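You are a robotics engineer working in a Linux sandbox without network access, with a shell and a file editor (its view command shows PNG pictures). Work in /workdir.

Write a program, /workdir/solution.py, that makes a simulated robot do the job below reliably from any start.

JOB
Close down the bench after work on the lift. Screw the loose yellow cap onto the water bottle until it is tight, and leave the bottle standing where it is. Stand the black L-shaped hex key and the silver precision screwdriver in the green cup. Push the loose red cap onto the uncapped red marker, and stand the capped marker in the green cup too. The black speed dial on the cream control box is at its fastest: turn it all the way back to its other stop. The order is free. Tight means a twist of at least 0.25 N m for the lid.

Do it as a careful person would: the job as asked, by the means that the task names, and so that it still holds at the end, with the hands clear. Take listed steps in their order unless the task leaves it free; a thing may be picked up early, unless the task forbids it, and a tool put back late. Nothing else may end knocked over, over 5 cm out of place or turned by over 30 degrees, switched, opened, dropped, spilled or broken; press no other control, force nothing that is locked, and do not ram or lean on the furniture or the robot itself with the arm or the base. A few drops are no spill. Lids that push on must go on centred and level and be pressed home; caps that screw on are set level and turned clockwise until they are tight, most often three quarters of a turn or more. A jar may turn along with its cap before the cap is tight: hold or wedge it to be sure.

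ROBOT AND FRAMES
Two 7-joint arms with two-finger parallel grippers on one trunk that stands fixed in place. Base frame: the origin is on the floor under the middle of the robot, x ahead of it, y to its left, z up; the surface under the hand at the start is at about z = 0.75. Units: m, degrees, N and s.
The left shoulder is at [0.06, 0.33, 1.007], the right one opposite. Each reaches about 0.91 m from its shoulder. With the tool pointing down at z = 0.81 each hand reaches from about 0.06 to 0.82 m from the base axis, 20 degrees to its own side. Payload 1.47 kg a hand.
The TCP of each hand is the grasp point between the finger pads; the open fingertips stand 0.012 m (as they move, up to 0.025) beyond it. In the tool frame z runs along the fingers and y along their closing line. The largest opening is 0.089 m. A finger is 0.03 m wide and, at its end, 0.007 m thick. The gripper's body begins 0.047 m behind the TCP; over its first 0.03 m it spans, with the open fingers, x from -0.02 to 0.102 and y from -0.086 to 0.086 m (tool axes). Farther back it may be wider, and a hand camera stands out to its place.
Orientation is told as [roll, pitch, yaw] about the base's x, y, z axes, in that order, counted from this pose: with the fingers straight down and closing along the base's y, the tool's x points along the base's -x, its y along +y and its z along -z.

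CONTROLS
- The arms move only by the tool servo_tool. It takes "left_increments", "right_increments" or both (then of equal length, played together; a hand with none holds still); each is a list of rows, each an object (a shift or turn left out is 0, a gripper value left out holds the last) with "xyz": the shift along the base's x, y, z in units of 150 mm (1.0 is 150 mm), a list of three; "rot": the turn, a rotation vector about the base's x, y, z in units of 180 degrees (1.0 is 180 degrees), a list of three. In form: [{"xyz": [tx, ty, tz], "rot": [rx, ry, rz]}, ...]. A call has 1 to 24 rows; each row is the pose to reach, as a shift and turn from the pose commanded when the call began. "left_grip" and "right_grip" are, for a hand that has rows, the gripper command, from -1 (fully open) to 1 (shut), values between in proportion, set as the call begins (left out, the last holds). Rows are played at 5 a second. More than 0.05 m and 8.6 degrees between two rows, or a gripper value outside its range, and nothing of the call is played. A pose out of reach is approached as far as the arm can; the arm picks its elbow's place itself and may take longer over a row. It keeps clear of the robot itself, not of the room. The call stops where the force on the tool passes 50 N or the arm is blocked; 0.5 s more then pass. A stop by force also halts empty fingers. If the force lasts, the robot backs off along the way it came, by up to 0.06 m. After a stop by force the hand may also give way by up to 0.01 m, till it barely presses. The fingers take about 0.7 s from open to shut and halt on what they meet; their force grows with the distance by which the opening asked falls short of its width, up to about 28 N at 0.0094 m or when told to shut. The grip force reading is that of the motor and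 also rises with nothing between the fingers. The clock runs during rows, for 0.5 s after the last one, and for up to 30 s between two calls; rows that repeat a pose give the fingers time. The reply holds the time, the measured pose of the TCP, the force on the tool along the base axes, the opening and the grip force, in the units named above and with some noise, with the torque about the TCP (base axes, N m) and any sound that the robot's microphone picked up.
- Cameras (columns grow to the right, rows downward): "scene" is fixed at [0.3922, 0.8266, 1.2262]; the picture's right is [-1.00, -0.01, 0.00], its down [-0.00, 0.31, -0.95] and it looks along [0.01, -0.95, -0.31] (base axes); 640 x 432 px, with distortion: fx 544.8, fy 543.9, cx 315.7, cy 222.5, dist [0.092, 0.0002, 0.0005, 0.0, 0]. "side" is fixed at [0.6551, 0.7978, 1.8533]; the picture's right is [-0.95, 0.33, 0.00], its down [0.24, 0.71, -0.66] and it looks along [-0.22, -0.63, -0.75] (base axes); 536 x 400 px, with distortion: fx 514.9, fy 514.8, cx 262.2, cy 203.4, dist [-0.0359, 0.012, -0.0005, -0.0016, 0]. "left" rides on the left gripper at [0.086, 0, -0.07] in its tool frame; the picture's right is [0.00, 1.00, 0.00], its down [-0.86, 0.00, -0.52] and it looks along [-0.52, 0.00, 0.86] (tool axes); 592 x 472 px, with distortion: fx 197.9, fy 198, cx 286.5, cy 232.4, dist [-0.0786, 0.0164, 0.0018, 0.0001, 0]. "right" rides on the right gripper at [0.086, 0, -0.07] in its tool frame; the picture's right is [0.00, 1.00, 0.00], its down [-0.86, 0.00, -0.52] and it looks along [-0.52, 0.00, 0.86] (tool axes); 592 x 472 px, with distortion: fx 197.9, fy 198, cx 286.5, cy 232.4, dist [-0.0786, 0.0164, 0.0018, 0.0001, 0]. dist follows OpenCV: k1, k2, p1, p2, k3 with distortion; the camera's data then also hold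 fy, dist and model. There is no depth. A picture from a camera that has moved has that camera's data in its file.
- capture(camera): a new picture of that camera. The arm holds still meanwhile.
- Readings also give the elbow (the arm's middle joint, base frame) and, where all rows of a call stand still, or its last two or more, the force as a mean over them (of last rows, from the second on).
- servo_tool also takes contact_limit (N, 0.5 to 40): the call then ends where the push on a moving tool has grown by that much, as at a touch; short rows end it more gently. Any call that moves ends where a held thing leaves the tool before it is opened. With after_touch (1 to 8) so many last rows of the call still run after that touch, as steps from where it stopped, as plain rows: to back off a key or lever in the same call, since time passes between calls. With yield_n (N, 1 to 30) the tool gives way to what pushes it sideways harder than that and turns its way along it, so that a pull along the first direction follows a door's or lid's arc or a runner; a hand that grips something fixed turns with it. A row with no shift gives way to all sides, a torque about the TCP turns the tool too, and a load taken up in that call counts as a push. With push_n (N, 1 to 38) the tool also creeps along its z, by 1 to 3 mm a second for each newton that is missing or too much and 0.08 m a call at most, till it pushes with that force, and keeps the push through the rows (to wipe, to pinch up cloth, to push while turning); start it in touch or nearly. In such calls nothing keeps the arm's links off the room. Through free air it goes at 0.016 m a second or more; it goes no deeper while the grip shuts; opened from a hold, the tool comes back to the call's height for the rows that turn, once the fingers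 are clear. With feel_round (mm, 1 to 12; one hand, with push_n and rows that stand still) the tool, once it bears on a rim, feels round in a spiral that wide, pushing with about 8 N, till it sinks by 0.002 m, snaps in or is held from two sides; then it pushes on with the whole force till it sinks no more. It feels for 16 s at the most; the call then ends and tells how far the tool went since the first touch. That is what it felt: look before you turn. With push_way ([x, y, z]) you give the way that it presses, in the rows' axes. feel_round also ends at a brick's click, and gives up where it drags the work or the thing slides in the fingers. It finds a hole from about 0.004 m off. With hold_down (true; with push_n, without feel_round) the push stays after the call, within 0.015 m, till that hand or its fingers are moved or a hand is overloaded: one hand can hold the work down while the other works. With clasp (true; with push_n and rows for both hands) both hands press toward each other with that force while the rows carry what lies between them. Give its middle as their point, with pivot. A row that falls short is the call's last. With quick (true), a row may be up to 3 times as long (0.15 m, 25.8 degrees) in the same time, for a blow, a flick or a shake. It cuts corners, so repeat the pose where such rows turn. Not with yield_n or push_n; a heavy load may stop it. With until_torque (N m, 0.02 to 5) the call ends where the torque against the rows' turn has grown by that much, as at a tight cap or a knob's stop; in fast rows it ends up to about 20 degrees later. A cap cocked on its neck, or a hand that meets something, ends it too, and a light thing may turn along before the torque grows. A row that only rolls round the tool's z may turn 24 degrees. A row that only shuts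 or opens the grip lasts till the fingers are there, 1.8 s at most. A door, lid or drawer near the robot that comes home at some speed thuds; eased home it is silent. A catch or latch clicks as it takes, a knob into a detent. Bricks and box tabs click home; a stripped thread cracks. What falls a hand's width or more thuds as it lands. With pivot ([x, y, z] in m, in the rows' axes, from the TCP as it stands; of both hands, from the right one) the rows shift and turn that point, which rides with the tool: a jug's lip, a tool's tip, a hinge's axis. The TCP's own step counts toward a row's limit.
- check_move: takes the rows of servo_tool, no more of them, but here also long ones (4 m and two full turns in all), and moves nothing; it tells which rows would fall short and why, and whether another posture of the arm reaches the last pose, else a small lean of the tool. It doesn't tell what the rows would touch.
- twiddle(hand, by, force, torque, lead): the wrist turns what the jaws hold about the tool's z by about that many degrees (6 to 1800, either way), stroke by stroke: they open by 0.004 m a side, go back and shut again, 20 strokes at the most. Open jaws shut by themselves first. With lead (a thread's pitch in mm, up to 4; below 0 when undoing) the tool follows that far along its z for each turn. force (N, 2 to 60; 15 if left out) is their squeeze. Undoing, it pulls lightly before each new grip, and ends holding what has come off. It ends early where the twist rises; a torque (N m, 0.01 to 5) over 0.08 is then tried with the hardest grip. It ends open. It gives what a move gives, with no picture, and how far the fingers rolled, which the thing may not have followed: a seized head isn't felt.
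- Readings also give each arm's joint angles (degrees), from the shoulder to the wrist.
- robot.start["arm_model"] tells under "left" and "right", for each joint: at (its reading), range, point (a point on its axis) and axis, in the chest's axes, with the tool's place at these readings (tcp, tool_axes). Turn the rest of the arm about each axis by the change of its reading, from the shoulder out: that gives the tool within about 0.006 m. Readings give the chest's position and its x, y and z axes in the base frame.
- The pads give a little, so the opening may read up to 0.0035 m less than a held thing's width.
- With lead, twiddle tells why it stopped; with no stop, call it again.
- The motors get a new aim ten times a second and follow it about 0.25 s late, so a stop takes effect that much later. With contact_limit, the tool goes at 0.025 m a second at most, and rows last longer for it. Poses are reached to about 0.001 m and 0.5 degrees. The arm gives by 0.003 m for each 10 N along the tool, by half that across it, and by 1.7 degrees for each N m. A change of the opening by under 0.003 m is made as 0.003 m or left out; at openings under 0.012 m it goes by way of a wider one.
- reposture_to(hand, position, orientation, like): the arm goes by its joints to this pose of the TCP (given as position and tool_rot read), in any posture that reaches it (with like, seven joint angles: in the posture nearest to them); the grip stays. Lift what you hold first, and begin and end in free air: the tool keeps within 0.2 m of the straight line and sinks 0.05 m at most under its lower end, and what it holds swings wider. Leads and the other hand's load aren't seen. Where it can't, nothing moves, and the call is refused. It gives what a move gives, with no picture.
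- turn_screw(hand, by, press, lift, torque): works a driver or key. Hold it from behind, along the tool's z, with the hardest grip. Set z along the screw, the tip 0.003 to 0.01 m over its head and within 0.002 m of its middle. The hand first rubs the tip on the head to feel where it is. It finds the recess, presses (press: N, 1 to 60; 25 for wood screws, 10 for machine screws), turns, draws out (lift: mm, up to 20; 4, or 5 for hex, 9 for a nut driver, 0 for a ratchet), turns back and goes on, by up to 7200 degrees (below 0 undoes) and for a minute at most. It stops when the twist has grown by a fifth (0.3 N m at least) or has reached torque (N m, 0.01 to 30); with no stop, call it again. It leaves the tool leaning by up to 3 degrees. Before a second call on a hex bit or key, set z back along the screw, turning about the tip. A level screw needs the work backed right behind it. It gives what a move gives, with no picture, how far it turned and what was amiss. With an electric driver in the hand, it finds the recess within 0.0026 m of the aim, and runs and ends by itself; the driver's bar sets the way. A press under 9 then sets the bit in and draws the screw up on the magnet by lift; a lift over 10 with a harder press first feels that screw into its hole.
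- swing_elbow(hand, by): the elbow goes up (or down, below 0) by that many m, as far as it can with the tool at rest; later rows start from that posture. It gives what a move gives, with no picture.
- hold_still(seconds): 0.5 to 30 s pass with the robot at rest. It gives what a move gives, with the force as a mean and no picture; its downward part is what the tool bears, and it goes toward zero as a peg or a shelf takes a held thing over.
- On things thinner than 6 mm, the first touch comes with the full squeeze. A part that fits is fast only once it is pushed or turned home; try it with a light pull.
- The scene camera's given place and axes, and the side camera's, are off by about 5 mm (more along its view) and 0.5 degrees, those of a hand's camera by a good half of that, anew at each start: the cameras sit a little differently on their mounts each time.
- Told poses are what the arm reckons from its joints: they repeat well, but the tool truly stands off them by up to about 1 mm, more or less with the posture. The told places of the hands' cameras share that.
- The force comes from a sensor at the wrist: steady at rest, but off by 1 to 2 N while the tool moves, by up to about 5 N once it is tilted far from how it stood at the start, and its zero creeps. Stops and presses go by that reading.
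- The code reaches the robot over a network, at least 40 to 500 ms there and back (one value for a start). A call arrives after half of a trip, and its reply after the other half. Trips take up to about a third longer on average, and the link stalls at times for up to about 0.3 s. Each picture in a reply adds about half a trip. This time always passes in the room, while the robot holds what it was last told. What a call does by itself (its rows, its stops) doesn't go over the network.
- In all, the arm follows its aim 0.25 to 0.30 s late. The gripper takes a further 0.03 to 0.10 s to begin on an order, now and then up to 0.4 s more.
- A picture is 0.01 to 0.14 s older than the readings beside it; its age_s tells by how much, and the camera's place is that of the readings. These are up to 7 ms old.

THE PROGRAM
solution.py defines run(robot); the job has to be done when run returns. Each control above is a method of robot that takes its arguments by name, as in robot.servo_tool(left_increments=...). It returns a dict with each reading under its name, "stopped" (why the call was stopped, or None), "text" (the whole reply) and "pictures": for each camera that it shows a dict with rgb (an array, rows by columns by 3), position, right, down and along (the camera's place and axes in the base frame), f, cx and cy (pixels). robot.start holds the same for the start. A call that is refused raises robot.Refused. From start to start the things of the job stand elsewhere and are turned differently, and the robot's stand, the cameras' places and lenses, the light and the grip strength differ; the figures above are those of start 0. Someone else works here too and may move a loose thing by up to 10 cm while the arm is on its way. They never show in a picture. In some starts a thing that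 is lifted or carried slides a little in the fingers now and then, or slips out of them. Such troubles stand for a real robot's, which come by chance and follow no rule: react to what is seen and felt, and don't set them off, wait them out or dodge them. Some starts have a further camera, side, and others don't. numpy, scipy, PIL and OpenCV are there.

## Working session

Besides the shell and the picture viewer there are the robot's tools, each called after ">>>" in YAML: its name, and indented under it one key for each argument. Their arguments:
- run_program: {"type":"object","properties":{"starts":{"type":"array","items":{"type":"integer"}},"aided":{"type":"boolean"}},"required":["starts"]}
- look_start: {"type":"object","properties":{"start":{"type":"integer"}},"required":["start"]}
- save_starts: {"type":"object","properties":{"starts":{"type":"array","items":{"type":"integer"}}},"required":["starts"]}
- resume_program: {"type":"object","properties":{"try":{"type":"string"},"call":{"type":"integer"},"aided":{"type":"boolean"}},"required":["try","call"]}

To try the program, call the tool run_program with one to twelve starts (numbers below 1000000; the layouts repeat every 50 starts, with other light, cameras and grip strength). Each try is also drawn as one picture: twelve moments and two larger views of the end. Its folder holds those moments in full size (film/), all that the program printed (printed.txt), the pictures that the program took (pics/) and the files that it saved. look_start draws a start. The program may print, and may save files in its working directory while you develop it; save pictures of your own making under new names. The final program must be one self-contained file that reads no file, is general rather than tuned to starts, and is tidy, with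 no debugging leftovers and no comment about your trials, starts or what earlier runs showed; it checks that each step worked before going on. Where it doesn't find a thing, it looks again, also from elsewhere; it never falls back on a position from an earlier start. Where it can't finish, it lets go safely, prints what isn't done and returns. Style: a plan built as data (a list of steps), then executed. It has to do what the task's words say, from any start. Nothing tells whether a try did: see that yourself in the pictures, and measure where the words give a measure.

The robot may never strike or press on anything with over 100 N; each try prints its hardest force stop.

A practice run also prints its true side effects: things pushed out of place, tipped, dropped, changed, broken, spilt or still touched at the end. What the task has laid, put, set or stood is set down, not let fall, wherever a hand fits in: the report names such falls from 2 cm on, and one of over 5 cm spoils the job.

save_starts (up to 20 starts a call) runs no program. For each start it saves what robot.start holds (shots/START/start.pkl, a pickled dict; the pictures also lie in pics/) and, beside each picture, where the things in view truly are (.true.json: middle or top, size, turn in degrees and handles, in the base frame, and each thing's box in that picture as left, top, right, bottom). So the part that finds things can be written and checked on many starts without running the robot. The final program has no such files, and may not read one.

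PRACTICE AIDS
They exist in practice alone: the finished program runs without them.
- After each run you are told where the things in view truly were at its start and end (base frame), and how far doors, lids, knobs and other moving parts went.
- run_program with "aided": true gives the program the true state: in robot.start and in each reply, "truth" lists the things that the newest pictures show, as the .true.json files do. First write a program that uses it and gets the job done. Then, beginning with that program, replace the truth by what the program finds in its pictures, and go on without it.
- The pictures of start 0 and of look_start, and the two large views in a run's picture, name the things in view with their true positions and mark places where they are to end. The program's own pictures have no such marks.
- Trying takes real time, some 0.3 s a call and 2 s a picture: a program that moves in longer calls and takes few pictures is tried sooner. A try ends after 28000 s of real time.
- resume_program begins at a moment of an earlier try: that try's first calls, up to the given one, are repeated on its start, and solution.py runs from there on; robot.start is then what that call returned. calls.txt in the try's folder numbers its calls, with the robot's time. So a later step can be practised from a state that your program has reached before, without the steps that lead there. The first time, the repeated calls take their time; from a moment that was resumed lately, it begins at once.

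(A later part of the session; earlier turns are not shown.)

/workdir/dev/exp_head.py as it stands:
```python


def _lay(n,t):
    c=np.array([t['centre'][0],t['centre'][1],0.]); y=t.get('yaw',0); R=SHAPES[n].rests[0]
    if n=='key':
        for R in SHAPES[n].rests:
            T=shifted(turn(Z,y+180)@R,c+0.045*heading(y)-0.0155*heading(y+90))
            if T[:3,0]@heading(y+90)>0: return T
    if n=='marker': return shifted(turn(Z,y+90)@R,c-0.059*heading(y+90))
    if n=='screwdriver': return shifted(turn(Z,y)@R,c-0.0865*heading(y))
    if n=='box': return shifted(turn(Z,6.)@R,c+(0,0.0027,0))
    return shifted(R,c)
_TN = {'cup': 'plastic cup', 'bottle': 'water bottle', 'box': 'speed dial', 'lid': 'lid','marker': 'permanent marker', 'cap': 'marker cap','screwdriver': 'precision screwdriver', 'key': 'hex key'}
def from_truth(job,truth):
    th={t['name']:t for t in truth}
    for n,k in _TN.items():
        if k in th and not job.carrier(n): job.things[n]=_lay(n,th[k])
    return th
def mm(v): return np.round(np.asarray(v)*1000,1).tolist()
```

```bash
cd /workdir && sed -n 1,330p src/g_job.py
```

```text
# ---------------------------------------------------------------- the job

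TIGHT, TIGHTEN_TO = 0.28, 0.4           # N m on the lid
LEAST_TURN = 100.0                      # a lid that binds within fewer degrees is cocked


def inside_cup(spheres):
    """By how much the spheres, in the cup's frame, keep inside its wall where they are below its rim."""
    height = spheres[..., 2] / CUP_HEIGHT
    room = CUP_FOOT - 0.001 + (CUP_RIM - CUP_FOOT) * height - np.linalg.norm(spheres[..., :2], axis=-1)
    return np.where(height < 1, room - spheres[..., 3], 1.0).min(-1)


def from_cup_wall(spheres):
    height = np.minimum(spheres[..., 2], CUP_HEIGHT)
    beside = CUP_FOOT + (CUP_RIM - CUP_FOOT) * height / CUP_HEIGHT - np.linalg.norm(spheres[..., :2], axis=-1)
    return (np.hypot(beside, spheres[..., 2] - height) - spheres[..., 3]).min(-1)


def standing_in_cup(shape, upward, feet, tops, spins):
    """Poses, in the cup's frame, of a thing that stands on its floor at feet and points to tops at its rim's height."""
    foot = shape.outline[:, 2].max() if upward < 0 else 0.0
    T = frame(feet, upward * (tops + CUP_HEIGHT * Z - feet), X) @ turn(Z, spins) @ pose(-foot * Z)
    return shifted(T, Z * (CUP_FLOOR - apply(T, shape.outline[::3])[..., 2].min(-1, keepdims=True)))


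class Job(Handler):
    """The steps of the job. Each can be begun again after a Trouble."""

    def __init__(self, robot):
        super().__init__(robot)
        self.holder, self.lid_turn, self.dial, self.snags = None, 0.0, -DIAL_SWING, []

    # ---- the bottle

    def over_neck(self, sides):
        """Upright tool poses with the fingers round the lid as it sits on the bottle."""
        height = LID_LOOSE + 0.0045 + fingertip(WIDTHS["lid"])
        return tool(self.things["bottle"][:3, 3] + height * Z, sides)

    def bottle_holds(self, hand):
        """Tool poses that hold the bottle from the side with the neck in view, and their merits; the best first."""
        sides, lean, height = self.random.uniform((-180, 85, 0.118), (180, 91, 0.125), (700, 3)).T
        poses = tool(self.things["bottle"][:3, 3] + height[:, None] * Z, sides, lean) @ pose(-0.007 * Z)
        space, turner = self.space(hand, ["lid", OTHER[hand]], FULL_OPEN, loaded=False), self.rig.arms[OTHER[hand]]
        merits = space.merits(poses) + 0.5 * space.merits(poses @ pose(-0.075 * Z))
        turning = self.over_neck(np.arange(-180.0, 180.0, 30.0))
        postures, comfort = turner.solve(turning)
        turning_arm = np.concatenate([turner.link_spheres(postures)[comfort.argmax()],
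                                      moved_spheres(turning, gripper_spheres(0.04)[:7]).reshape(-1, 4)])
        best = best_first(merits, 60 if comfort.max() > 0 else 0)
        if len(best):
            room = least_gap(space.arm.link_spheres(space.arm.solve(poses[best])[0]), turning_arm)
            merits[best] += np.where(room > 0.02, 15 * np.minimum(room, 0.1), -np.inf) + 3 * min(comfort.max(), 0.35)
        best = best[best_first(merits[best], 8)]
        return poses[best], merits[best]

    def hold_bottle(self, hand):
        for _ in range(4):
            last, holds = self.locate("bottle"), self.bottle_holds(hand)[0]
            befores = holds @ pose(-0.075 * Z)
            self.make_way(OTHER[hand], last[:3, 3])
            k = self.go(hand, shifted(befores, 0.1 * Z), FULL_OPEN, lambda k: np.array([befores[k], holds[k]]))
            if k is None:
                break
            for goal in (befores[k], holds[k]):
                views = [self.look(hand)]
                self.notice_changes(views, "bottle")
                T = self.refit_bottle(views)
                if T is None or apart("bottle", last, T) > 0.015:
                    break
                if self.line(hand, shifted(goal, (T - last)[:3, 3]), step=0.005, contact_limit=4.0):
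                    self.line(hand, befores[k], step=0.02)
                    break
            else:
                self.holder = hand
                self.fingers(hand, 2 * BOTTLE_RADIUS + 0.006)
                self.fingers(hand, 0.0)
                if abs(self.rig.opening(hand) - 2 * BOTTLE_RADIUS) < 0.008:
                    return
                self.free_bottle()
        raise Trouble("found no way to hold the bottle")

    def refit_bottle(self, views):
        """Finds the bottle by its neck where that is near and plain to see, else, if it stands free, by all of it."""
        neck, cleared = SHAPES["neck"], self.without_others(views, "bottle")
        T = refine(neck, self.things["bottle"], cleared, (0.003 * X, 0.003 * Y, 0.001 * Z))
        if match_of(neck, T, cleared) > neck.least_match:
            self.things["bottle"] = shifted(T, (TABLE - T[2, 3]) * Z)
        elif not self.holder:
            return self.refit("bottle", views)
        return self.things["bottle"]

    def free_bottle(self):
        if self.holder:
            hand, self.holder = self.holder, None
            self.fingers(hand, FULL_OPEN)
            self.line(hand, self.rig.pose(hand) @ pose(-0.075 * Z), step=0.02)

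    def seats(self, grip, rise):
        """Tool poses that have the lid level over the neck, turned every way."""
        return (shifted(self.things["bottle"], (BOTTLE_HEIGHT + rise) * Z) @ turn(Z, np.arange(0.0, 360.0, 5.0))
                @ np.linalg.inv(grip))

    def look_at_lid(self, hand, and_neck=False):
        views = [self.look(hand), self.look(self.holder)]
        if and_neck:
            self.refit_bottle(views)
        self.refit_load(hand, views, "bottle")
        return self.carried(hand)

    def sits_well(self, lid):
        offset = lid[:3, 3] - self.things["bottle"][:3, 3]
        return np.linalg.norm(offset[:2]) < 0.006 and offset[2] < LID_LOOSE + 0.0025 and lid[2, 2] > 0.993

    def seat_lid(self, hand):
        """Sets the held lid level on the neck and lets go of it."""
        seats = self.seats(self.held[hand][1], 0.022)
        across = abs(seats[:, :3, 0] @ self.rig.pose(self.holder)[:3, 1])
        best = best_first(self.space(hand).merits(seats) + 2 * across, 8)
        if self.go(hand, seats[best], onward=lambda k: shifted(seats[best[k]], -0.032 * Z)[None]) is None:
            raise Trouble("found no way to bring the lid to the bottle")
        for reach in (4.0, 5.0, 7.0):
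            for looks in range(3):
                lid = self.look_at_lid(hand, and_neck=looks == 0)
                level = frame(self.things["bottle"][:3, 3] + (BOTTLE_HEIGHT + 0.003) * Z, Z, lid[:3, 0])
                self.line(hand, level @ np.linalg.inv(self.held[hand][1]), step=0.004, contact_limit=3.0)
                if apart("lid", lid, level) < 0.002:
                    break
            self.shift(hand, -0.014 * Z, step=0.0012, contact_limit=3.0)
            if not self.sits_well(self.carried(hand)):
                self.press(hand, -Z, 8.0, feel_round=reach)
            if self.sits_well(self.look_at_lid(hand)):
                self.things["lid"], self.lid_turn = self.carried(hand), 0.0
                return self.release(hand)
            self.shift(hand, 0.025 * Z, step=0.004)
        raise Trouble("the lid does not sink onto the neck")

    def lid_on_neck(self):
        """The lid's pose if the hand that holds the bottle sees it on the neck, else None."""
        shape, seat = SHAPES["lid"], shifted(self.things["bottle"], (LID_LOOSE + 0.001) * Z)
        self.things["lid"] = seat
        views = self.without_others([self.look(self.holder)], "lid", "bottle")
        views = [view.hiding(alike=pieces_of("neck", self.things["bottle"])[:1]) for view in views]
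        self.things["lid"] = refine(shape, seat, views, (0.002 * X, 0.002 * Y, 0.002 * Z), (0.08 * X, 0.08 * Y))
        if match_of(shape, self.things["lid"], views) < shape.least_match:
            del self.things["lid"]
            self.fallen.add("lid")
        return self.things.get("lid")

    def grip_lid(self, hand):
        """Shuts the upright fingers on the lid on the bottle, with the wrist wound back for a long turn."""
        arm, starts = self.rig.arms[hand], self.over_neck(np.arange(-180.0, 180.0, 5.0))
        postures, comfort = arm.solve(starts)
        best = best_first(np.where(comfort > 0.1, -arm.roll * postures[:, 6], -np.inf), 30)[::3]
        k = self.go(hand, shifted(starts[best], 0.025 * Z), WIDTHS["lid"] + 0.012, lambda k: starts[best[k]][None])
        if k is None or self.line(hand, starts[best[k]], step=0.005, contact_limit=4.0):
            raise Trouble("found no way to grip the lid on the bottle")
        self.fingers(hand, 0.0)
        if abs(self.rig.opening(hand) - WIDTHS["lid"]) > 0.003:
            raise Trouble("the fingers missed the lid on the bottle")

    def turn_lid(self, hand):
        """Turns the gripped lid clockwise as far as the wrist goes; True if it took the torque before that."""
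        at_rest = self.rig.moment(hand)[2]
        while True:
            T, left = self.rig.pose(hand), 166 - self.rig.arms[hand].roll * np.degrees(self.rig.joints(hand)[6])
            if left < 24:
                return False
            rows = turned(T, T[:3, 3], Z, -np.arange(8.0, min(161.0, left), 8.0))
            stopped = self.play(hand, rows, push_n=6.0, until_torque=TIGHTEN_TO)
            turned_by = -np.degrees(difference(T, self.rig.pose(hand))[1][2])
            self.lid_turn += turned_by
            tight = abs(self.rig.moment(hand)[2] - at_rest) >= TIGHT
            if tight or stopped or turned_by < 6:
                return tight

    def lift_lid(self, hand):
        """Turns a gripped lid that does not sit well back, and takes it off."""
        T, lid = self.rig.pose(hand), self.things.pop("lid")
        if 0 < self.lid_turn < 2 * LEAST_TURN:
            self.play(hand, turned(T, T[:3, 3], Z, np.arange(0.0, self.lid_turn + 8, 8.0)))
        self.held[hand] = "lid", centred(np.linalg.inv(T) @ lid)
        self.shift(hand, 0.025 * Z, step=0.004)

    def screw_lid(self, hand):
        """Seats the lid if need be and turns it, stroke by stroke, until it is tight."""
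        for _ in range(6):
            if self.carrier("lid"):
                self.seat_lid(hand)
            if self.lid_on_neck() is None:
                raise Trouble("the lid is not on the neck")
            well = self.sits_well(self.things["lid"])
            self.grip_lid(hand)
            tight = well and self.turn_lid(hand)
            if not well or (tight and self.lid_turn < LEAST_TURN) or (not tight and self.lid_turn > 800):
                self.lift_lid(hand)
                continue
            self.release(hand)
            self.shift(hand, 0.03 * Z)
            if tight:
                return
        raise Trouble("the lid does not get tight")

    def close_bottle(self):
        self.locate("bottle")
        holders = [OTHER[self.carrier("lid")]] if self.carrier("lid") else HANDS
        holder = max(holders, key=lambda hand: max(self.bottle_holds(hand)[1], default=-np.inf) + 0.5 * SIDE[hand])
        hand = OTHER[holder]
        if not self.carrier("lid") and self.locate("lid")[2, 3] < TABLE + 0.1:
            space = self.space(hand, ["lid", holder], WIDTHS["lid"])
            self.take("lid", [hand], lambda _, grip: 0.3 * space.merits(self.seats(grip, 0.0)).max())
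        self.hold_bottle(holder)
        self.screw_lid(hand)
        self.join("bottle", "lid", "closed bottle")
        self.free_bottle()

    # ---- the dial

    def dial_strokes(self, hand, count=500):
        """Paths along which the fingers, astride the dial's bar, turn it past its slow stop; the best first."""
        box, random = self.things["box"], self.random
        lean, back = random.uniform(-15, 52, count), random.choice((0.0, 180.0), count, p=(0.8, 0.2))
        first, last = random.uniform(-22, 22, (2, count)) * random.choice((0.0, 0.5, 1.0), count)
        part, rolls = np.linspace(0, 1, 22)[:, None], np.maximum(abs(first), abs(last))
        sides = bearing(box[:3, 0]) + self.dial + part * (DIAL_SWING + 13 - self.dial) + back
        paths = np.swapaxes(straddle(at(box, (0, 0, DIAL_TOP - 0.005)), sides, lean, first + part * (last - first),
                                     0.018, TABLE + DIAL_TOP - 0.0125), 0, 1)
        space = self.space(hand, [OTHER[hand]], 0.02)
        merits = -0.08 * rolls - 0.01 * abs(lean - 15) - back / 180
        for k, rise in ((0, 0.0), (7, 0.0), (14, 0.0), (-1, 0.0), (0, 0.04), (-1, 0.04)):
            usable = np.isfinite(merits)
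            merits[usable] += space.merits(shifted(paths[usable, k], rise * Z), 0.003) / 6
        best = best_first(merits, 6)
        return paths[best], merits[best], rolls[best]

    def read_dial(self, hand):
        """Looks at the box from where the hand is; False if it is not where it was or the dial can't be read."""
        last, view = self.things["box"], self.look(hand)
        box = self.refit("box", [view])
        angle = None if box is None else dial_angle(box, view)
        self.dial = self.dial if angle is None else angle
        return angle is not None and np.linalg.norm((box - last)[:3, 3]) < 0.012

    def turn_dial(self):
        for _ in range(4):
            last = self.locate("box")
            hand, (paths, _, rolls) = max(((hand, self.dial_strokes(hand)) for hand in HANDS),
                                          key=lambda choice: max(choice[1][1], default=-np.inf))
            self.make_way(OTHER[hand], last[:3, 3])
            k = self.go(hand, shifted(paths[:, 0], 0.04 * Z), 0.03,
                        lambda k: np.array([*paths[k], shifted(paths[k, -1], 0.04 * Z)]))
            if k is None:
                break
            planned = self.dial
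            if not self.read_dial(hand) or abs(self.dial - planned) > 10:
                continue
            path, roll = self.things["box"] @ np.linalg.inv(last) @ paths[k], np.radians(rolls[k])
            self.line(hand, shifted(path[0], 0.02 * Z), 0.02)
            if not self.line(hand, path[0], step=0.003, contact_limit=3.0):
                self.fingers(hand, DIAL_WIDTH * np.cos(roll) + 0.011 * np.sin(roll) + 0.0015)
                self.play(hand, path[1:], until_torque=0.3)
                self.release(hand, 0.011)
            self.shift(hand, 0.04 * Z)
            self.fingers(hand, 0.04)
            if self.read_dial(hand) and self.dial > DIAL_SWING - 7:
                return
        raise Trouble("the dial did not get to its slow stop")

    # ---- the marker

    def meetings(self, marker_hand, cap_hand, count=2500):
        """Poses of the two hands, low over bare bench, with the cap home on the marker; the best first."""
        grips = [np.linalg.inv(self.held[hand][1]) for hand in (marker_hand, cap_hand)]
        side, rise, spin, askew = self.random.uniform((15, 5, -180, -25), (165, 70, 180, 25), (count, 4)).T
        axes = heading(side * SIDE[cap_hand]) * np.cos(np.radians(rise))[:, None] + np.sin(np.radians(rise))[:, None] * Z
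        points = self.random.uniform((0.42, -0.28, 0.86), (0.62, 0.28, 1.1), (count, 3))
        joint = frame(points, axes, X)
        cameras = [bearing(at(grip, self.mounts[marker_hand][:3, 3])) for grip in grips]
        quarter = cameras[0] - cameras[1] + self.random.choice((-90.0, 90.0), count) + askew
        markers = joint @ turn(Z, spin) @ pose(-BARREL_END * Z) @ grips[0]
        caps = joint @ turn(Z, spin + quarter) @ grips[1]
        merits = -0.02 * abs(askew) - 8 * points[:, 2] - 1.5 * markers[:, 2, 2] - 2 * ~lies_within(self.top, points, 0.14)
        for name in set(TALL) & set(self.things):
            merits += 15 * np.minimum(np.linalg.norm((points - self.things[name][:3, 3])[:, :2], axis=1), 0.13)
        for hand, poses in ((marker_hand, markers), (cap_hand, caps), (cap_hand, shifted(caps, 0.05 * axes))):
            usable = np.isfinite(merits)
            merits[usable] += self.space(hand, [OTHER[hand], "marker", "cap"]).merits(poses[usable], 0.035)
        best = best_first(merits, 60)
        if len(best):
            arms = [np.concatenate([moved_spheres(poses[best], gripper_spheres(WIDTHS["cap"])),
                                    self.rig.arms[hand].link_spheres(self.rig.arms[hand].solve(poses[best])[0])], 1)
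                    for hand, poses in ((marker_hand, markers), (cap_hand, caps))]
            room = least_gap(*arms)
            merits[best] += np.where(room > 0.008, 100 * np.minimum(room, 0.025), -np.inf)
        best = best[best_first(merits[best], 5)]
        return markers[best], caps[best], axes[best]

    def look_at_cap(self, marker_hand, cap_hand, afresh):
        """The poses of marker and cap. Each hand's view tells how far the cap's mouth is beside the marker's neck."""
        views = [self.look(marker_hand), self.look(cap_hand)]
        for hand, name in ((marker_hand, "marker"), (cap_hand, "cap")):
            clear = self.without_others(views, name)
            if afresh or match_of(SHAPES[name], self.carried(hand), clear) < 0.6:
                if self.refit_load(hand, views) < 0.7 * SHAPES[name].least_match:
                    raise Trouble(f"the {name} is not to be seen in the hand")
        marker, cap = self.carried(marker_hand), self.carried(cap_hand)
        asides = np.array([unit(np.cross(marker[:3, 2], cap[:3, 3] - view.camera[:3, 3])) for view in views])
        offsets = [(seen_aside(view, cap, (0.002, 0.008), PEN_RADIUS, aside),
                    seen_aside(view, marker, (0.096, 0.106), NECK_RADIUS, aside)) for view, aside in zip(views, asides)]
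        offsets = [0.0 if None in pair else pair[0] - pair[1] for pair in offsets]
        return marker, shifted(cap, np.linalg.pinv(asides, 0.2) @ offsets)

    def aim_cap(self, marker_hand, cap_hand):
        """Holds the cap in line with the marker, its mouth a little before the tip."""
        for looks in range(6):
            marker, cap = self.look_at_cap(marker_hand, cap_hand, afresh=looks == 0)
            aimed = frame(at(marker, (0, 0, MARKER_LENGTH + 0.007)), marker[:3, 2], cap[:3, 0])
            self.line(cap_hand, aimed @ np.linalg.inv(cap) @ self.rig.pose(cap_hand), step=0.01)
            if looks and np.linalg.norm(np.cross((aimed - cap)[:3, 3], marker[:3, 2])) < 0.0007:
                break

    def cap_gap(self, marker_hand, cap_hand):
        """How far the cap has yet to go."""
        return (np.linalg.inv(self.carried(marker_hand)) @ self.carried(cap_hand))[2, 3] - BARREL_END

    def push_cap(self, marker_hand, cap_hand, feel):
        """Slides the cap over the neck, feeling for it if so told, and presses it; True if it has gone home."""
```

```bash
cd /workdir && sed -n 330,600p src/g_job.py
```

```text
        """Slides the cap over the neck, feeling for it if so told, and presses it; True if it has gone home."""
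        way = -self.carried(marker_hand)[:3, 2]
        self.rig.heard = ""
        self.shift(cap_hand, (self.cap_gap(marker_hand, cap_hand) + 0.003) * way, step=0.002, contact_limit=4.0)
        if feel and self.cap_gap(marker_hand, cap_hand) > 0.013:
            self.press(cap_hand, way, 8.0, feel_round=3.0)
        if self.cap_gap(marker_hand, cap_hand) > 0.013:
            return False
        for force in (22.0, 32.0):
            if "snap" not in self.rig.heard:
                self.press(cap_hand, way, force, rows=10)
        self.look_at_cap(marker_hand, cap_hand, afresh=True)
        return self.cap_gap(marker_hand, cap_hand) < (0.007 if "snap" in self.rig.heard else 0.0)

    def cap_marker(self):
        places = {name: self.poses()[name] if self.carrier(name) else self.locate(name) for name in ("marker", "cap")}
        cap_hand = self.carrier("cap") or OTHER.get(self.carrier("marker")) or (
            "left" if places["cap"][1, 3] > places["marker"][1, 3] else "right")
        marker_hand = OTHER[cap_hand]
        for name, hand in (("marker", marker_hand), ("cap", cap_hand)):
            if not self.carrier(name):
                self.take(name, [hand])
        markers, caps, axes = self.meetings(marker_hand, cap_hand)
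        if len(markers):
            self.make_way(cap_hand, markers[0, :3, 3])
        k = self.go(marker_hand, markers)
        if k is None or self.go(cap_hand, shifted(caps[[k]], 0.06 * axes[k]), onward=lambda _: caps[[k]]) is None:
            raise Trouble("found no way to bring cap and marker together")
        for tries in range(4):
            self.aim_cap(marker_hand, cap_hand)
            if self.push_cap(marker_hand, cap_hand, feel=tries > 0):
                return self.keep_capped_marker(marker_hand, cap_hand)
            back = 0.042 - self.cap_gap(marker_hand, cap_hand)
            self.shift(cap_hand, back * self.carried(marker_hand)[:3, 2], step=0.01)
        raise Trouble("the cap does not go home")

    def keep_capped_marker(self, marker_hand, cap_hand):
        """Lets go with the hand that has the worse way to the cup."""
        grips = {marker_hand: self.held[marker_hand][1], cap_hand: self.held[cap_hand][1] @ pose(-BARREL_END * Z)}
        merits = {hand: self.cup_merit("capped marker", hand, grips[hand]) for hand in HANDS if "cup" in self.things}
        keeper = max(HANDS, key=lambda hand: max(merits.get(hand, 0.0), -10.0) + (hand == cap_hand))
        self.join("marker", "cap", "capped marker")
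        self.held = {keeper: ("capped marker", grips[keeper])}
        self.release(OTHER[keeper], 0.02)
        self.line(OTHER[keeper], self.rig.pose(OTHER[keeper]) @ pose(-0.06 * Z), step=0.02)

    # ---- the cup

    def cup_spots(self, name, grip, short):
        """Poses, in the cup's frame, in which the thing leans toward the wall and the hand keeps clear of it."""
        shape, hand, count = SHAPES[name], gripper_spheres(WIDTHS[name] + 0.01), 4000
        upward = 1.0 if np.linalg.inv(grip)[2, 3] > shape.middle[2] else -1.0
        fall, foot, spin, *sides = self.random.uniform((0.004, 0, 0, 0, 0), (0.025, 1, 360, 360, 360), (count, 5)).T
        feet = heading(sides[0]) * 0.02 * np.sqrt(foot)[:, None]
        tops = heading(sides[1]) * (CUP_RIM - WIDTHS[name] / 2 - fall)[:, None]
        spots = shifted(standing_in_cup(shape, upward, feet, tops, spin), short * Z)
        tilt = np.degrees(np.arccos(abs(spots[:, 2, 2])))
        room = inside_cup(moved_spheres(spots, shape.spheres[::2]))
        fits = np.flatnonzero((tilt > 4) & (tilt < 22) & (room > 0.003))
        tools = spots[fits] @ np.linalg.inv(grip)
        gaps, liking = from_cup_wall(moved_spheres(tools, hand)), -0.03 * tilt[fits] - 50 * fall[fits]
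        merits = liking + 150 * np.minimum(gaps, 0.012) + 60 * np.minimum(room[fits], 0.007) - tools[:, 2, 2]
        best = best_first(np.where(gaps > 0.004, merits + self.random.random(len(gaps)), -np.inf), 40)
        spots = turn(Z, self.random.uniform(0, 15, (len(best), 1)) + np.arange(0, 360, 15)) @ spots[fits[best], None]
        spots, merits = spots.reshape(-1, 4, 4), np.repeat(liking[best], 24) - 150 * short
        spheres = moved_spheres(spots, shape.spheres[::2])
        for inside in self.snags + [moved_spheres(T, SHAPES[other].spheres[::2]) for other, T in self.in_cup.items()]:
            inside = inside[inside[:, 2] > 0.012]
            gaps = np.min([least_gap(spheres + (0, 0, rise, 0), inside) for rise in np.arange(0, 0.16, 0.02)], 0)
            merits += 150 * np.minimum(gaps, 0.008) - 2 * (gaps < 0.001)
        return spots, merits

    def cup_goals(self, name, hand, grip):
        """Tool poses that stand the thing in the cup, or as nearly as the hand fits in, and the merit of each."""
        cup, space = self.locate("cup"), self.space(hand, [name, "marker", "cap", OTHER[hand]], WIDTHS[name] + 0.01, False)
        for short in (0.0, 0.01, 0.035)[:2 + bool(self.in_cup and name == "key")]:
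            spots, merits = self.cup_spots(name, grip, short)
            goals = cup @ spots @ np.linalg.inv(grip)
            merits += space.merits(goals)
            usable = np.isfinite(merits)
            merits[usable] += 0.3 * space.merits(shifted(goals[usable], self.cup_lift() * Z))
            if np.isfinite(merits).any():
                break
        return goals, merits

    def cup_merit(self, name, hand, grip):
        return self.cup_goals(name, hand, grip)[1].max(initial=-np.inf)

    def cup_lift(self):
        """From how far above its place a thing is lowered."""
        tops = [apply(T, SHAPES[name].outline)[:, 2].max() for name, T in self.in_cup.items()]
        return 0.018 + max([CUP_HEIGHT] + tops)

    def aim_over_cup(self, hand, second_look):
        """Brings the load over the cup and looks at both; gives the tool pose that stands it, or None."""
        name, lift = self.held[hand][0], self.cup_lift() * Z
        for _ in range(4):
            goals, merits = self.cup_goals(name, hand, self.held[hand][1])
            goals = goals[best_first(merits, 18)[::3]]
            hovers = shifted(goals, lift)
            self.make_way(OTHER[hand], self.things["cup"][:3, 3])
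            k = self.go(hand, hovers, onward=lambda k: between(hovers[k], goals[k]))
            if k is None:
                return None
            spot = np.linalg.inv(self.things["cup"]) @ goals[k] @ self.held[hand][1]
            views = [self.look(hand)]
            self.notice_changes(views, "cup")
            if (second_look or self.refit_load(hand, views, "cup") < 0.5) and OTHER[hand] not in self.held:
                view = self.watch(OTHER[hand], at(self.carried(hand), SHAPES[name].middle), (25, 60), (0.14, 0.28),
                                  lambda sights: 2.5 * abs(sights @ goals[k, :3, 1]))
                views += [view] if view else []
                self.refit_load(hand, views, "cup")
            if self.refit("cup", views) is not None:
                goal = self.things["cup"] @ spot @ np.linalg.inv(self.held[hand][1])
                room = self.space(hand, opening=WIDTHS[name] + 0.01, loaded=False).hand_gaps(goal)
                if room > 0.002 and np.linalg.norm((goal - goals[k])[:3, 3]) < 0.02:
                    self.line(hand, shifted(goal, lift), step=0.02)
                    return goal
        raise Trouble("could not take aim at the cup")

    def stand_in_cup(self, name):
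        if name in self.missing():
            self.survey()
            if name in self.missing() and name in self.look_into_cup("left", name):
                return
        for tries in range(4):
            hand = self.carrier(name) or self.take(name, HANDS, lambda hand, grip: self.cup_merit(name, hand, grip))
            goal = self.aim_over_cup(hand, second_look=tries > 0)
            if goal is None:
                self.set_down(hand)
                continue
            hover, cup = self.rig.pose(hand), self.things["cup"]
            if not self.line(hand, shifted(goal, 0.015 * Z), step=0.005, contact_limit=3.0):
                self.line(hand, shifted(goal, -0.004 * Z), step=0.0015, contact_limit=2.0)
            spot = np.linalg.inv(cup) @ self.carried(hand)
            foot = min(moved_spheres(spot, SHAPES[name].spheres), key=lambda sphere: sphere[2])
            arrived = foot[2] - foot[3] < CUP_FLOOR + 0.016 or self.rig.pose(hand)[2, 3] < goal[2, 3] + 0.002
            if arrived and match_of(SHAPES["cup"], cup, self.without_others([self.look(hand)], "cup")) > 0.4:
                self.in_cup[name], self.snags = spot, []
                self.release(hand, 0.01)
                self.line(hand, hover, step=0.02)
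                return self.check_in_cup(name, hand)
            self.snags += [] if arrived else [foot[None]]
            self.line(hand, hover, step=0.02)
        raise Trouble(f"the {name} does not go down into the cup")

    def find_in_cup(self, name, view, evidence, upward):
        """The standing pose, in the cup's frame, that explains the most of the evidence, and how surely."""
        shape, cup = SHAPES[name], self.things["cup"]
        limits = np.array([CUP_FOOT, CUP_FOOT, CUP_RIM, CUP_RIM, 180.0])
        tried = self.random.uniform(-limits, limits, (20000, 5))
        for spread in (0.2, 0.12, 0.07, 0.04, 0.02):
            feet, tops = (np.pad(tried[:, k:k + 2], ((0, 0), (0, 1))) for k in (0, 2))
            poses = standing_in_cup(shape, upward, feet, tops, tried[:, 4])
            room = inside_cup(moved_spheres(poses, shape.spheres[::2]))
            stable = (abs(poses[:, 2, 2]) < 0.99) | (name == "capped marker")
            fits = np.flatnonzero(stable & (room > -0.003))[:3000]
            gains, sizes = explained(shape, cup @ poses[fits], view, evidence)
            best = np.argsort(-gains)[:12]
            kept = tried[fits[best]]
            tried = np.concatenate([kept, self.random.normal(np.repeat(kept, 40, 0), spread * limits)])
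        return gains[best[0]] / (sizes[best[0]] + 100), poses[fits[best[0]]]

    def look_into_cup(self, hand, *sought):
        """Finds how the things in the cup stand now, the thick ones first; gives the names of those that it sees."""
        mouth = at(self.locate("cup"), (0, 0, CUP_HEIGHT))
        self.make_way(OTHER[hand], mouth)
        view = self.watch(hand, mouth, (10, 35), (0.09, 0.16), lambda sights: -12 * sights[:, 2]) or self.look(hand)
        names, seen = sorted({*self.in_cup, *sought}, key=WIDTHS.get, reverse=True), []
        if self.refit("cup", [view]) is None:
            return seen
        evidence = cup_evidence(self.without_others([view], "cup", *names)[0], self.things["cup"])
        for name in names:
            upwards = [np.sign(self.in_cup[name][2, 2])] if name in self.in_cup else [1.0, -1.0]
            sureness, T = max((self.find_in_cup(name, view, evidence, upward) for upward in upwards),
                              key=lambda fit: fit[0])
            if sureness > 0.4:
                self.in_cup[name] = T
                seen.append(name)
                evidence *= 1 - cv2.dilate(view.cover(pieces_of(name, self.things["cup"] @ T)), np.ones((7, 7)))
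        return seen

    def check_in_cup(self, name, hand):
        """Makes sure of a thing that was let go in the cup: it is seen in there, or else nowhere round the cup."""
        if name not in self.look_into_cup(hand):
            spot = self.in_cup.pop(name)
            self.survey()
            if name in self.things or "cup" not in self.things:
                raise Trouble(f"the {name} is not in the cup")
            self.in_cup[name] = spot

    # ---- between the steps

    def recover(self):
        """Opens the fingers that carry nothing and lets go of the bottle."""
        for hand in HANDS:
            if hand not in self.held and hand != self.holder and self.rig.opening(hand) < 0.04:
                self.release(hand)
        if self.holder and not self.carrier("lid"):
            self.lid_on_neck()
        self.free_bottle()

    def let_go(self):
        for hand in list(self.held):
            self.set_down(hand)

    def withdraw(self):
        for hand in HANDS:
            self.park(hand)


@dataclass
class Step:
    title: str
    action: str
    arguments: tuple = ()
    after: str = ""


PLAN = [
    Step("screw the lid onto the bottle", "close_bottle"),
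    Step("turn the speed dial to slow", "turn_dial"),
    Step("stand the hex key in the cup", "stand_in_cup", ("key",)),
    Step("stand the screwdriver in the cup", "stand_in_cup", ("screwdriver",)),
    Step("push the cap onto the marker", "cap_marker"),
    Step("stand the marker in the cup", "stand_in_cup", ("capped marker",), after="push the cap onto the marker"),
]


def attempt(title, action, *arguments):
    try:
        action(*arguments)
        return True
    except Trouble as trouble:
        print(f"{title}: {trouble}")
        return False


def run(robot):
    job, done = Job(robot), set()
    attempt("look over the bench", job.survey)
    for step in PLAN * 2:
        if step.title in done or (step.after and step.after not in done):
            continue
        for _ in range(4):
            if attempt(step.title, getattr(job, step.action), *step.arguments):
                done.add(step.title)
                break
            attempt("get free", job.recover)
        else:
            attempt("let go", job.let_go)
    attempt("withdraw", job.withdraw)
    for step in PLAN:
        print(("done: " if step.title in done else "NOT done: ") + step.title)
```

```bash
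cd /workdir && cat dev/off.py; cat dev/debug.py; cat build.sh; cat dev/L; W=200 dev/L runs/018_start2 "" 140 | cut -c1-200
```

```text
"""Offline: rebuild the job and its views from the pickles of a dev run."""
import sys,pickle,json,glob,time
exec(''.join(open(f).read() for f in sorted(glob.glob('src/[a-z]_*.py'))))
exec(open('dev/exp_head.py').read())
def load(f): return pickle.load(open(f,'rb'))
S0=load('shots/0/start.pkl')
def rundir(r): return 'runs/'+r
def job_at(r,*ns):
    """job as it was at the last of the looks, and the views"""
    ds=[load(rundir(r)+'/s%03d.pkl'%n) for n in ns]; d=ds[-1]
    class R: start={**S0,**d['state']}
    job=Job(R); job.__dict__.update(d['job']); job.rig.state.update(d['state'])
    job.truth={}
    for x in ds: job.truth.update(x['truth'])
    def st(s):
        if len(s)==5: return s
        h,pic,T,p=s; return (h,pic,T,p[:7],p[7:]) if h=='left' else (h,pic,T,p[7:14],p[:7]+p[14:])
    return job,[job.view(*st(x['stance'])) for x in ds]
def centre(name,T):
    if name=='box': return at(T,(0,-0.0027,0.054))
    if name=='capped marker': return at(T,(0,0,0.059))
    if name=='screwdriver': return at(T,(0,0,0.0865))
    if 'bottle' in name or name=='neck': return at(T,(0,0,0.1065))
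    return at(T,SHAPES[name].middle)
_TN.update({'capped marker':'permanent marker','closed bottle':'water bottle','neck':'water bottle'})
def err(job,name,T):
    t=job.truth.get(_TN[name]); return None if t is None or T is None else mm(centre(name,T)-t['centre'])
def cue_image(v):
    m=v.cues(); im=np.zeros(v.rgb.shape,np.float32)
    for k,c in(('steel',(110,110,110)),('pale',(145,145,145)),('red',(0,0,255)),('yellow',(0,255,255)),('green',(0,200,0)),('blue',(255,60,0))): im+=m[k][...,None]*np.array(c)
    im[v.backed==0]=im[v.backed==0]*0.7+(60,50,0); im[v.seen==0]=im[v.seen==0]*0.5+(80,0,80); return im.clip(0,255).astype(np.uint8)
def tile(v,items,size=380,cue=False,focus=0,pad=25):
    """crop round items[focus] with all items=(name,T) drawn"""
    im=cue_image(v) if cue else v.rgb[...,::-1].astype(np.uint8)
    p=v.project(apply(items[focus][1],SHAPES[items[focus][0]].outline)); p=np.clip(p,0,v.rgb.shape[1::-1]); c=(p.min(0)+p.max(0))/2; s=np.ptp(p,axis=0).max()+2*pad; k=size/s
    M=np.array([[k,0,size/2-k*c[0]],[0,k,size/2-k*c[1]]]); im=cv2.warpAffine(im,M,(size,size),flags=cv2.INTER_CUBIC)
    for j,(n,T) in enumerate(items):
        for piece in pieces_of(n,T):
            if v.depth(piece).min()>0.01:
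                q=v.project(piece)@M[:,:2].T+M[:,2]; cv2.polylines(im,[cv2.convexHull(np.round(np.clip(q,-4000,4000)*16).astype(np.int32))],True,[(255,0,255),(255,255,0),(0,255,0)][j%3],1,cv2.LINE_AA,4)
    return im
def sheet(ims,n=4,out='dev/m.png'):
    ims=list(ims)
    while len(ims)%n: ims.append(ims[0]*0)
    cv2.imwrite(out,np.vstack([np.hstack(ims[k:k+n]) for k in range(0,len(ims),n)]))
def truth_of(i):
    th={}
    for f in glob.glob(f'shots/{i}/pics/*.true.json'):
        for t in json.load(open(f))['things']: th[t['name']]=t
    return th
def looks_of(d): return sorted(int(f[-7:-4]) for f in glob.glob(d+'/s*.pkl'))


# ================================================================ DEV ONLY
import pickle as _pk, time as _time, functools as _ft, traceback as _tb
_D = dict(n=0, truth={}, job=None, depth=0, t0=_time.time(), ncall=0, pend=[])
_TN = {'cup': 'plastic cup', 'bottle': 'water bottle', 'closed bottle': 'water bottle', 'box': 'speed dial', 'lid': 'lid',
       'marker': 'permanent marker', 'capped marker': 'permanent marker', 'cap': 'marker cap',
       'screwdriver': 'precision screwdriver', 'key': 'hex key'}
_log = open('log.txt', 'w')
def _p(*a):
    j = _D['job']; t = j.rig.state.get('t', 0) if j else 0
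    print('%3d %5.0f' % (_D['ncall'], t), ' ' * _D['depth'] + ' '.join(str(x) for x in a), file=_log, flush=True)
def _r(v, k=1000, d=1): return np.round(np.asarray(v, float) * k, d).tolist()
def _centre(name, T):
    if name == 'box': return at(T, (0, -0.0027, 0.054))
    if name == 'capped marker': return at(T, (0, 0, 0.059))
    if name == 'screwdriver': return at(T, (0, 0, 0.0865))
    if name in ('bottle', 'closed bottle'): return at(T, (0, 0, 0.1065))
    return at(T, SHAPES[name].middle)
def _err(name, T):
    t = _D['truth'].get(_TN[name])
    if T is None: return 'None (true %s)' % (t and t['centre'])
    s = 'at %s' % _r(_centre(name, T), 1000, 0)
    if t:
        s += ' err %s' % _r(_centre(name, T) - t['centre'])
        if name == 'box': s += ' head %.1f dialyaw %s' % (bearing(T[:3, 0]), t.get('now'))
        elif SHAPES[name].has_heading(T) and abs(T[2, 2]) < 0.3:
            s += ' dyaw %.1f' % ((bearing(T[:3, 2]) - t['yaw'] - {'key': 180, 'screwdriver': 0}.get(name, 90) + 180) % 360 - 180)
        else: s += ' tilt %.0f/%s' % (np.degrees(np.arccos(min(1, abs(T[2, 2])))), t.get('tilt'))
    return s
def _flush():
    j = _D['job']
    for n, view in _D['pend']:
        im = cv2.resize(view.rgb.astype(np.uint8)[..., ::-1], None, fx=2, fy=2, interpolation=cv2.INTER_CUBIC)
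        for name, T in j.poses().items():
            for piece in pieces_of(name, T):
                if view.depth(piece).min() > 0.01:
                    h = cv2.convexHull(np.round(np.clip(view.project(piece) * 2 + 0.5, -4000, 4000) * 16).astype(np.int32))
                    cv2.polylines(im, [h], True, (255, 0, 255), 1, cv2.LINE_AA, 4)
        cv2.imwrite('o%03d.jpg' % n, im, [cv2.IMWRITE_JPEG_QUALITY, 85])
    _D['pend'] = []
_call = Rig.call
def _call2(self, name, **k):
    if name != 'capture' and _D['job'] and _D['pend']: _flush()
    before = {h: self.pose(h) for h in HANDS}
    _D['ncall'] += 1
    r = _call(self, name, **k)
    for t in r.get('truth', []) if name == 'capture' else []: _D['truth'][t['name']] = t
    if name == 'servo_tool':
        h = 'left' if 'left_increments' in k else 'right'
        opts = {a: b for a, b in k.items() if 'increments' not in a}
        if r['stopped'] or r.get('heard') or 'out of reach' in r['text'] or set(opts) - {'contact_limit', h + '_grip'} or opts.get(h + '_grip') == 1:
            _p('  .', h[0], len(k[h + '_increments']), 'rows', {a: np.round(b, 2).tolist() for a, b in opts.items()}, '->', _r(self.pose(h)[:3, 3]), 'op', _r(self.opening(h)),
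               'F', r[h + '_ft_force'], 'M', r[h + '_moment'], str(r['stopped'])[:40], r.get('heard', ''), [str(v)[:110] for a, v in r.items() if 'out of reach' in a])
    if name == 'reposture_to': _p('  . repost', k['hand'][0], r['stopped'], np.round(np.degrees(self.joints(k['hand'])) - k['like']).tolist())
    return r
Rig.call = _call2
def _wrap(cls, name, after=None, enter=True):
    f = getattr(cls, name)
    def w(s, *a, **k):
        _D['job'] = s
        if enter: _p(name, *[x for x in a if isinstance(x, (str, float))])
        _D['depth'] += enter
        try: r = f(s, *a, **k)
        except Trouble as e:
            if enter: _p('TROUBLE', e)
            raise
        finally: _D['depth'] -= enter
        if after: after(s, r, *a)
        return r
    setattr(cls, name, w)
_stance = Bench.stance
def _stance2(s, hand, picture):
    r = _stance(s, hand, picture); n = picture['n'] = _D['ncall'] + (900 if _D['ncall'] == 0 and hand == 'right' else 0)
    d = {k: v for k, v in s.__dict__.items() if k not in ('rig', 'first_pictures', 'first_stances', 'spots')}
    _pk.dump(dict(job=d, state={k: v for k, v in s.rig.state.items() if k not in ('pictures', 'text')}, stance=r, truth=dict(_D['truth'])), open('s%03d.pkl' % n, 'wb'))
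    return r
Bench.stance = _stance2
_wrap(Bench, 'view', lambda s, v, h, p, *a: _D['pend'].append((p['n'], v)), False)
def _after_survey(s, r):
    for n in s.loose: _p('  found', n, _err(n, s.poses().get(n)))
    _p('  clutter', len(s.clutter), 'top', np.round(s.top, 2).tolist()); _pk.dump(s.clutter, open('clutter.pkl', 'wb'))
_wrap(Bench, 'survey', _after_survey)
_wrap(Bench, 'refit', lambda s, r, n, *v: _p('refit', n, _err(n, r)), False)
_wrap(Job, 'refit_bottle', lambda s, r, v: _p('neck', _err('bottle', r)), False)
_wrap(Bench, 'refit_load', lambda s, r, h, *a: _p('load', s.held[h][0], 'match %.2f' % r, _err(s.held[h][0], s.carried(h)), 'grip', _r(s.held[h][1][:3, 3]), _r(s.held[h][1][:3, 2], 1, 2)), False)
_wrap(Bench, 'go', lambda s, r, h, g, *a: r is None and _p('NO ROUTE', h, len(g)), False)
_wrap(Job, 'read_dial', lambda s, r, h: _p('dial', r, s.dial), False)
_wrap(Job, 'find_in_cup', lambda s, r, n, *a: _p('in cup', n, 'sure %.2f' % r[0], _err(n, s.things['cup'] @ r[1])), False)
_wrap(Job, 'cap_gap', lambda s, r, *a: _p('gap %.1f' % (1e3 * r)), False)
_wrap(Job, 'lid_on_neck', lambda s, r: _p('lid on neck', _err('lid', r)), False)
_wrap(Job, 'sits_well', lambda s, r, T: _p('sits', r, _r(T[:3, 3] - s.things['bottle'][:3, 3]), 'tilt %.1f' % np.degrees(np.arccos(min(1, T[2, 2])))), False)
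_wrap(Job, 'turn_lid', lambda s, r, h: _p('turned', r, round(s.lid_turn)), False)
_wrap(Job, 'find_mouth', lambda s, r, n, h: _p('mouth', n, _r(s.things[n][:3, 2], 1, 2), _D['truth'].get(_TN[n])))
_hol = hollowness
def hollowness(*a):
    r = _hol(*a); _p('hollowness %.2f' % r); return r
_wrap(Job, 'look_at_cap', lambda s, r, *a: _p('cap in marker frame', _r((np.linalg.inv(r[0]) @ r[1])[:3, 3]), _r((np.linalg.inv(r[0]) @ r[1])[:3, 2], 1, 3)), False)
for _n in ('take', 'close_in', 'set_down', 'close_bottle', 'hold_bottle', 'seat_lid', 'grip_lid', 'lift_lid', 'turn_dial', 'cap_marker', 'push_cap', 'keep_capped_marker',
           'stand_in_cup', 'aim_over_cup', 'check_in_cup', 'recover', 'let_go', 'withdraw'):
    if hasattr(Job, _n): _wrap(Job, _n)
_run = run
def run(robot):
    try: _run(robot)
    except Exception:
        _p(_tb.format_exc()); print(_tb.format_exc()[-900:])
    _flush(); _p('END wall %.0f cpu %.0f' % (_time.time() - _D['t0'], _time.process_time()))
#!/bin/bash
# build.sh [dev]
cd /workdir; cat src/[a-z]_*.py > solution.py; [ "$1" = dev ] && cat dev/debug.py >> solution.py; python -c "import ast;ast.parse(open('solution.py').read())"
#!/bin/bash
# dev/L rundir [from-pattern] [n]
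grep -v "clutter" runs/$1/log.txt | cut -c1-${W:-185} | awk -v p="${2:-.}" '$0~p{f=1} f' | head -${3:-70}grep: runs/runs/018_start2/log.txt: No such file or directory
```

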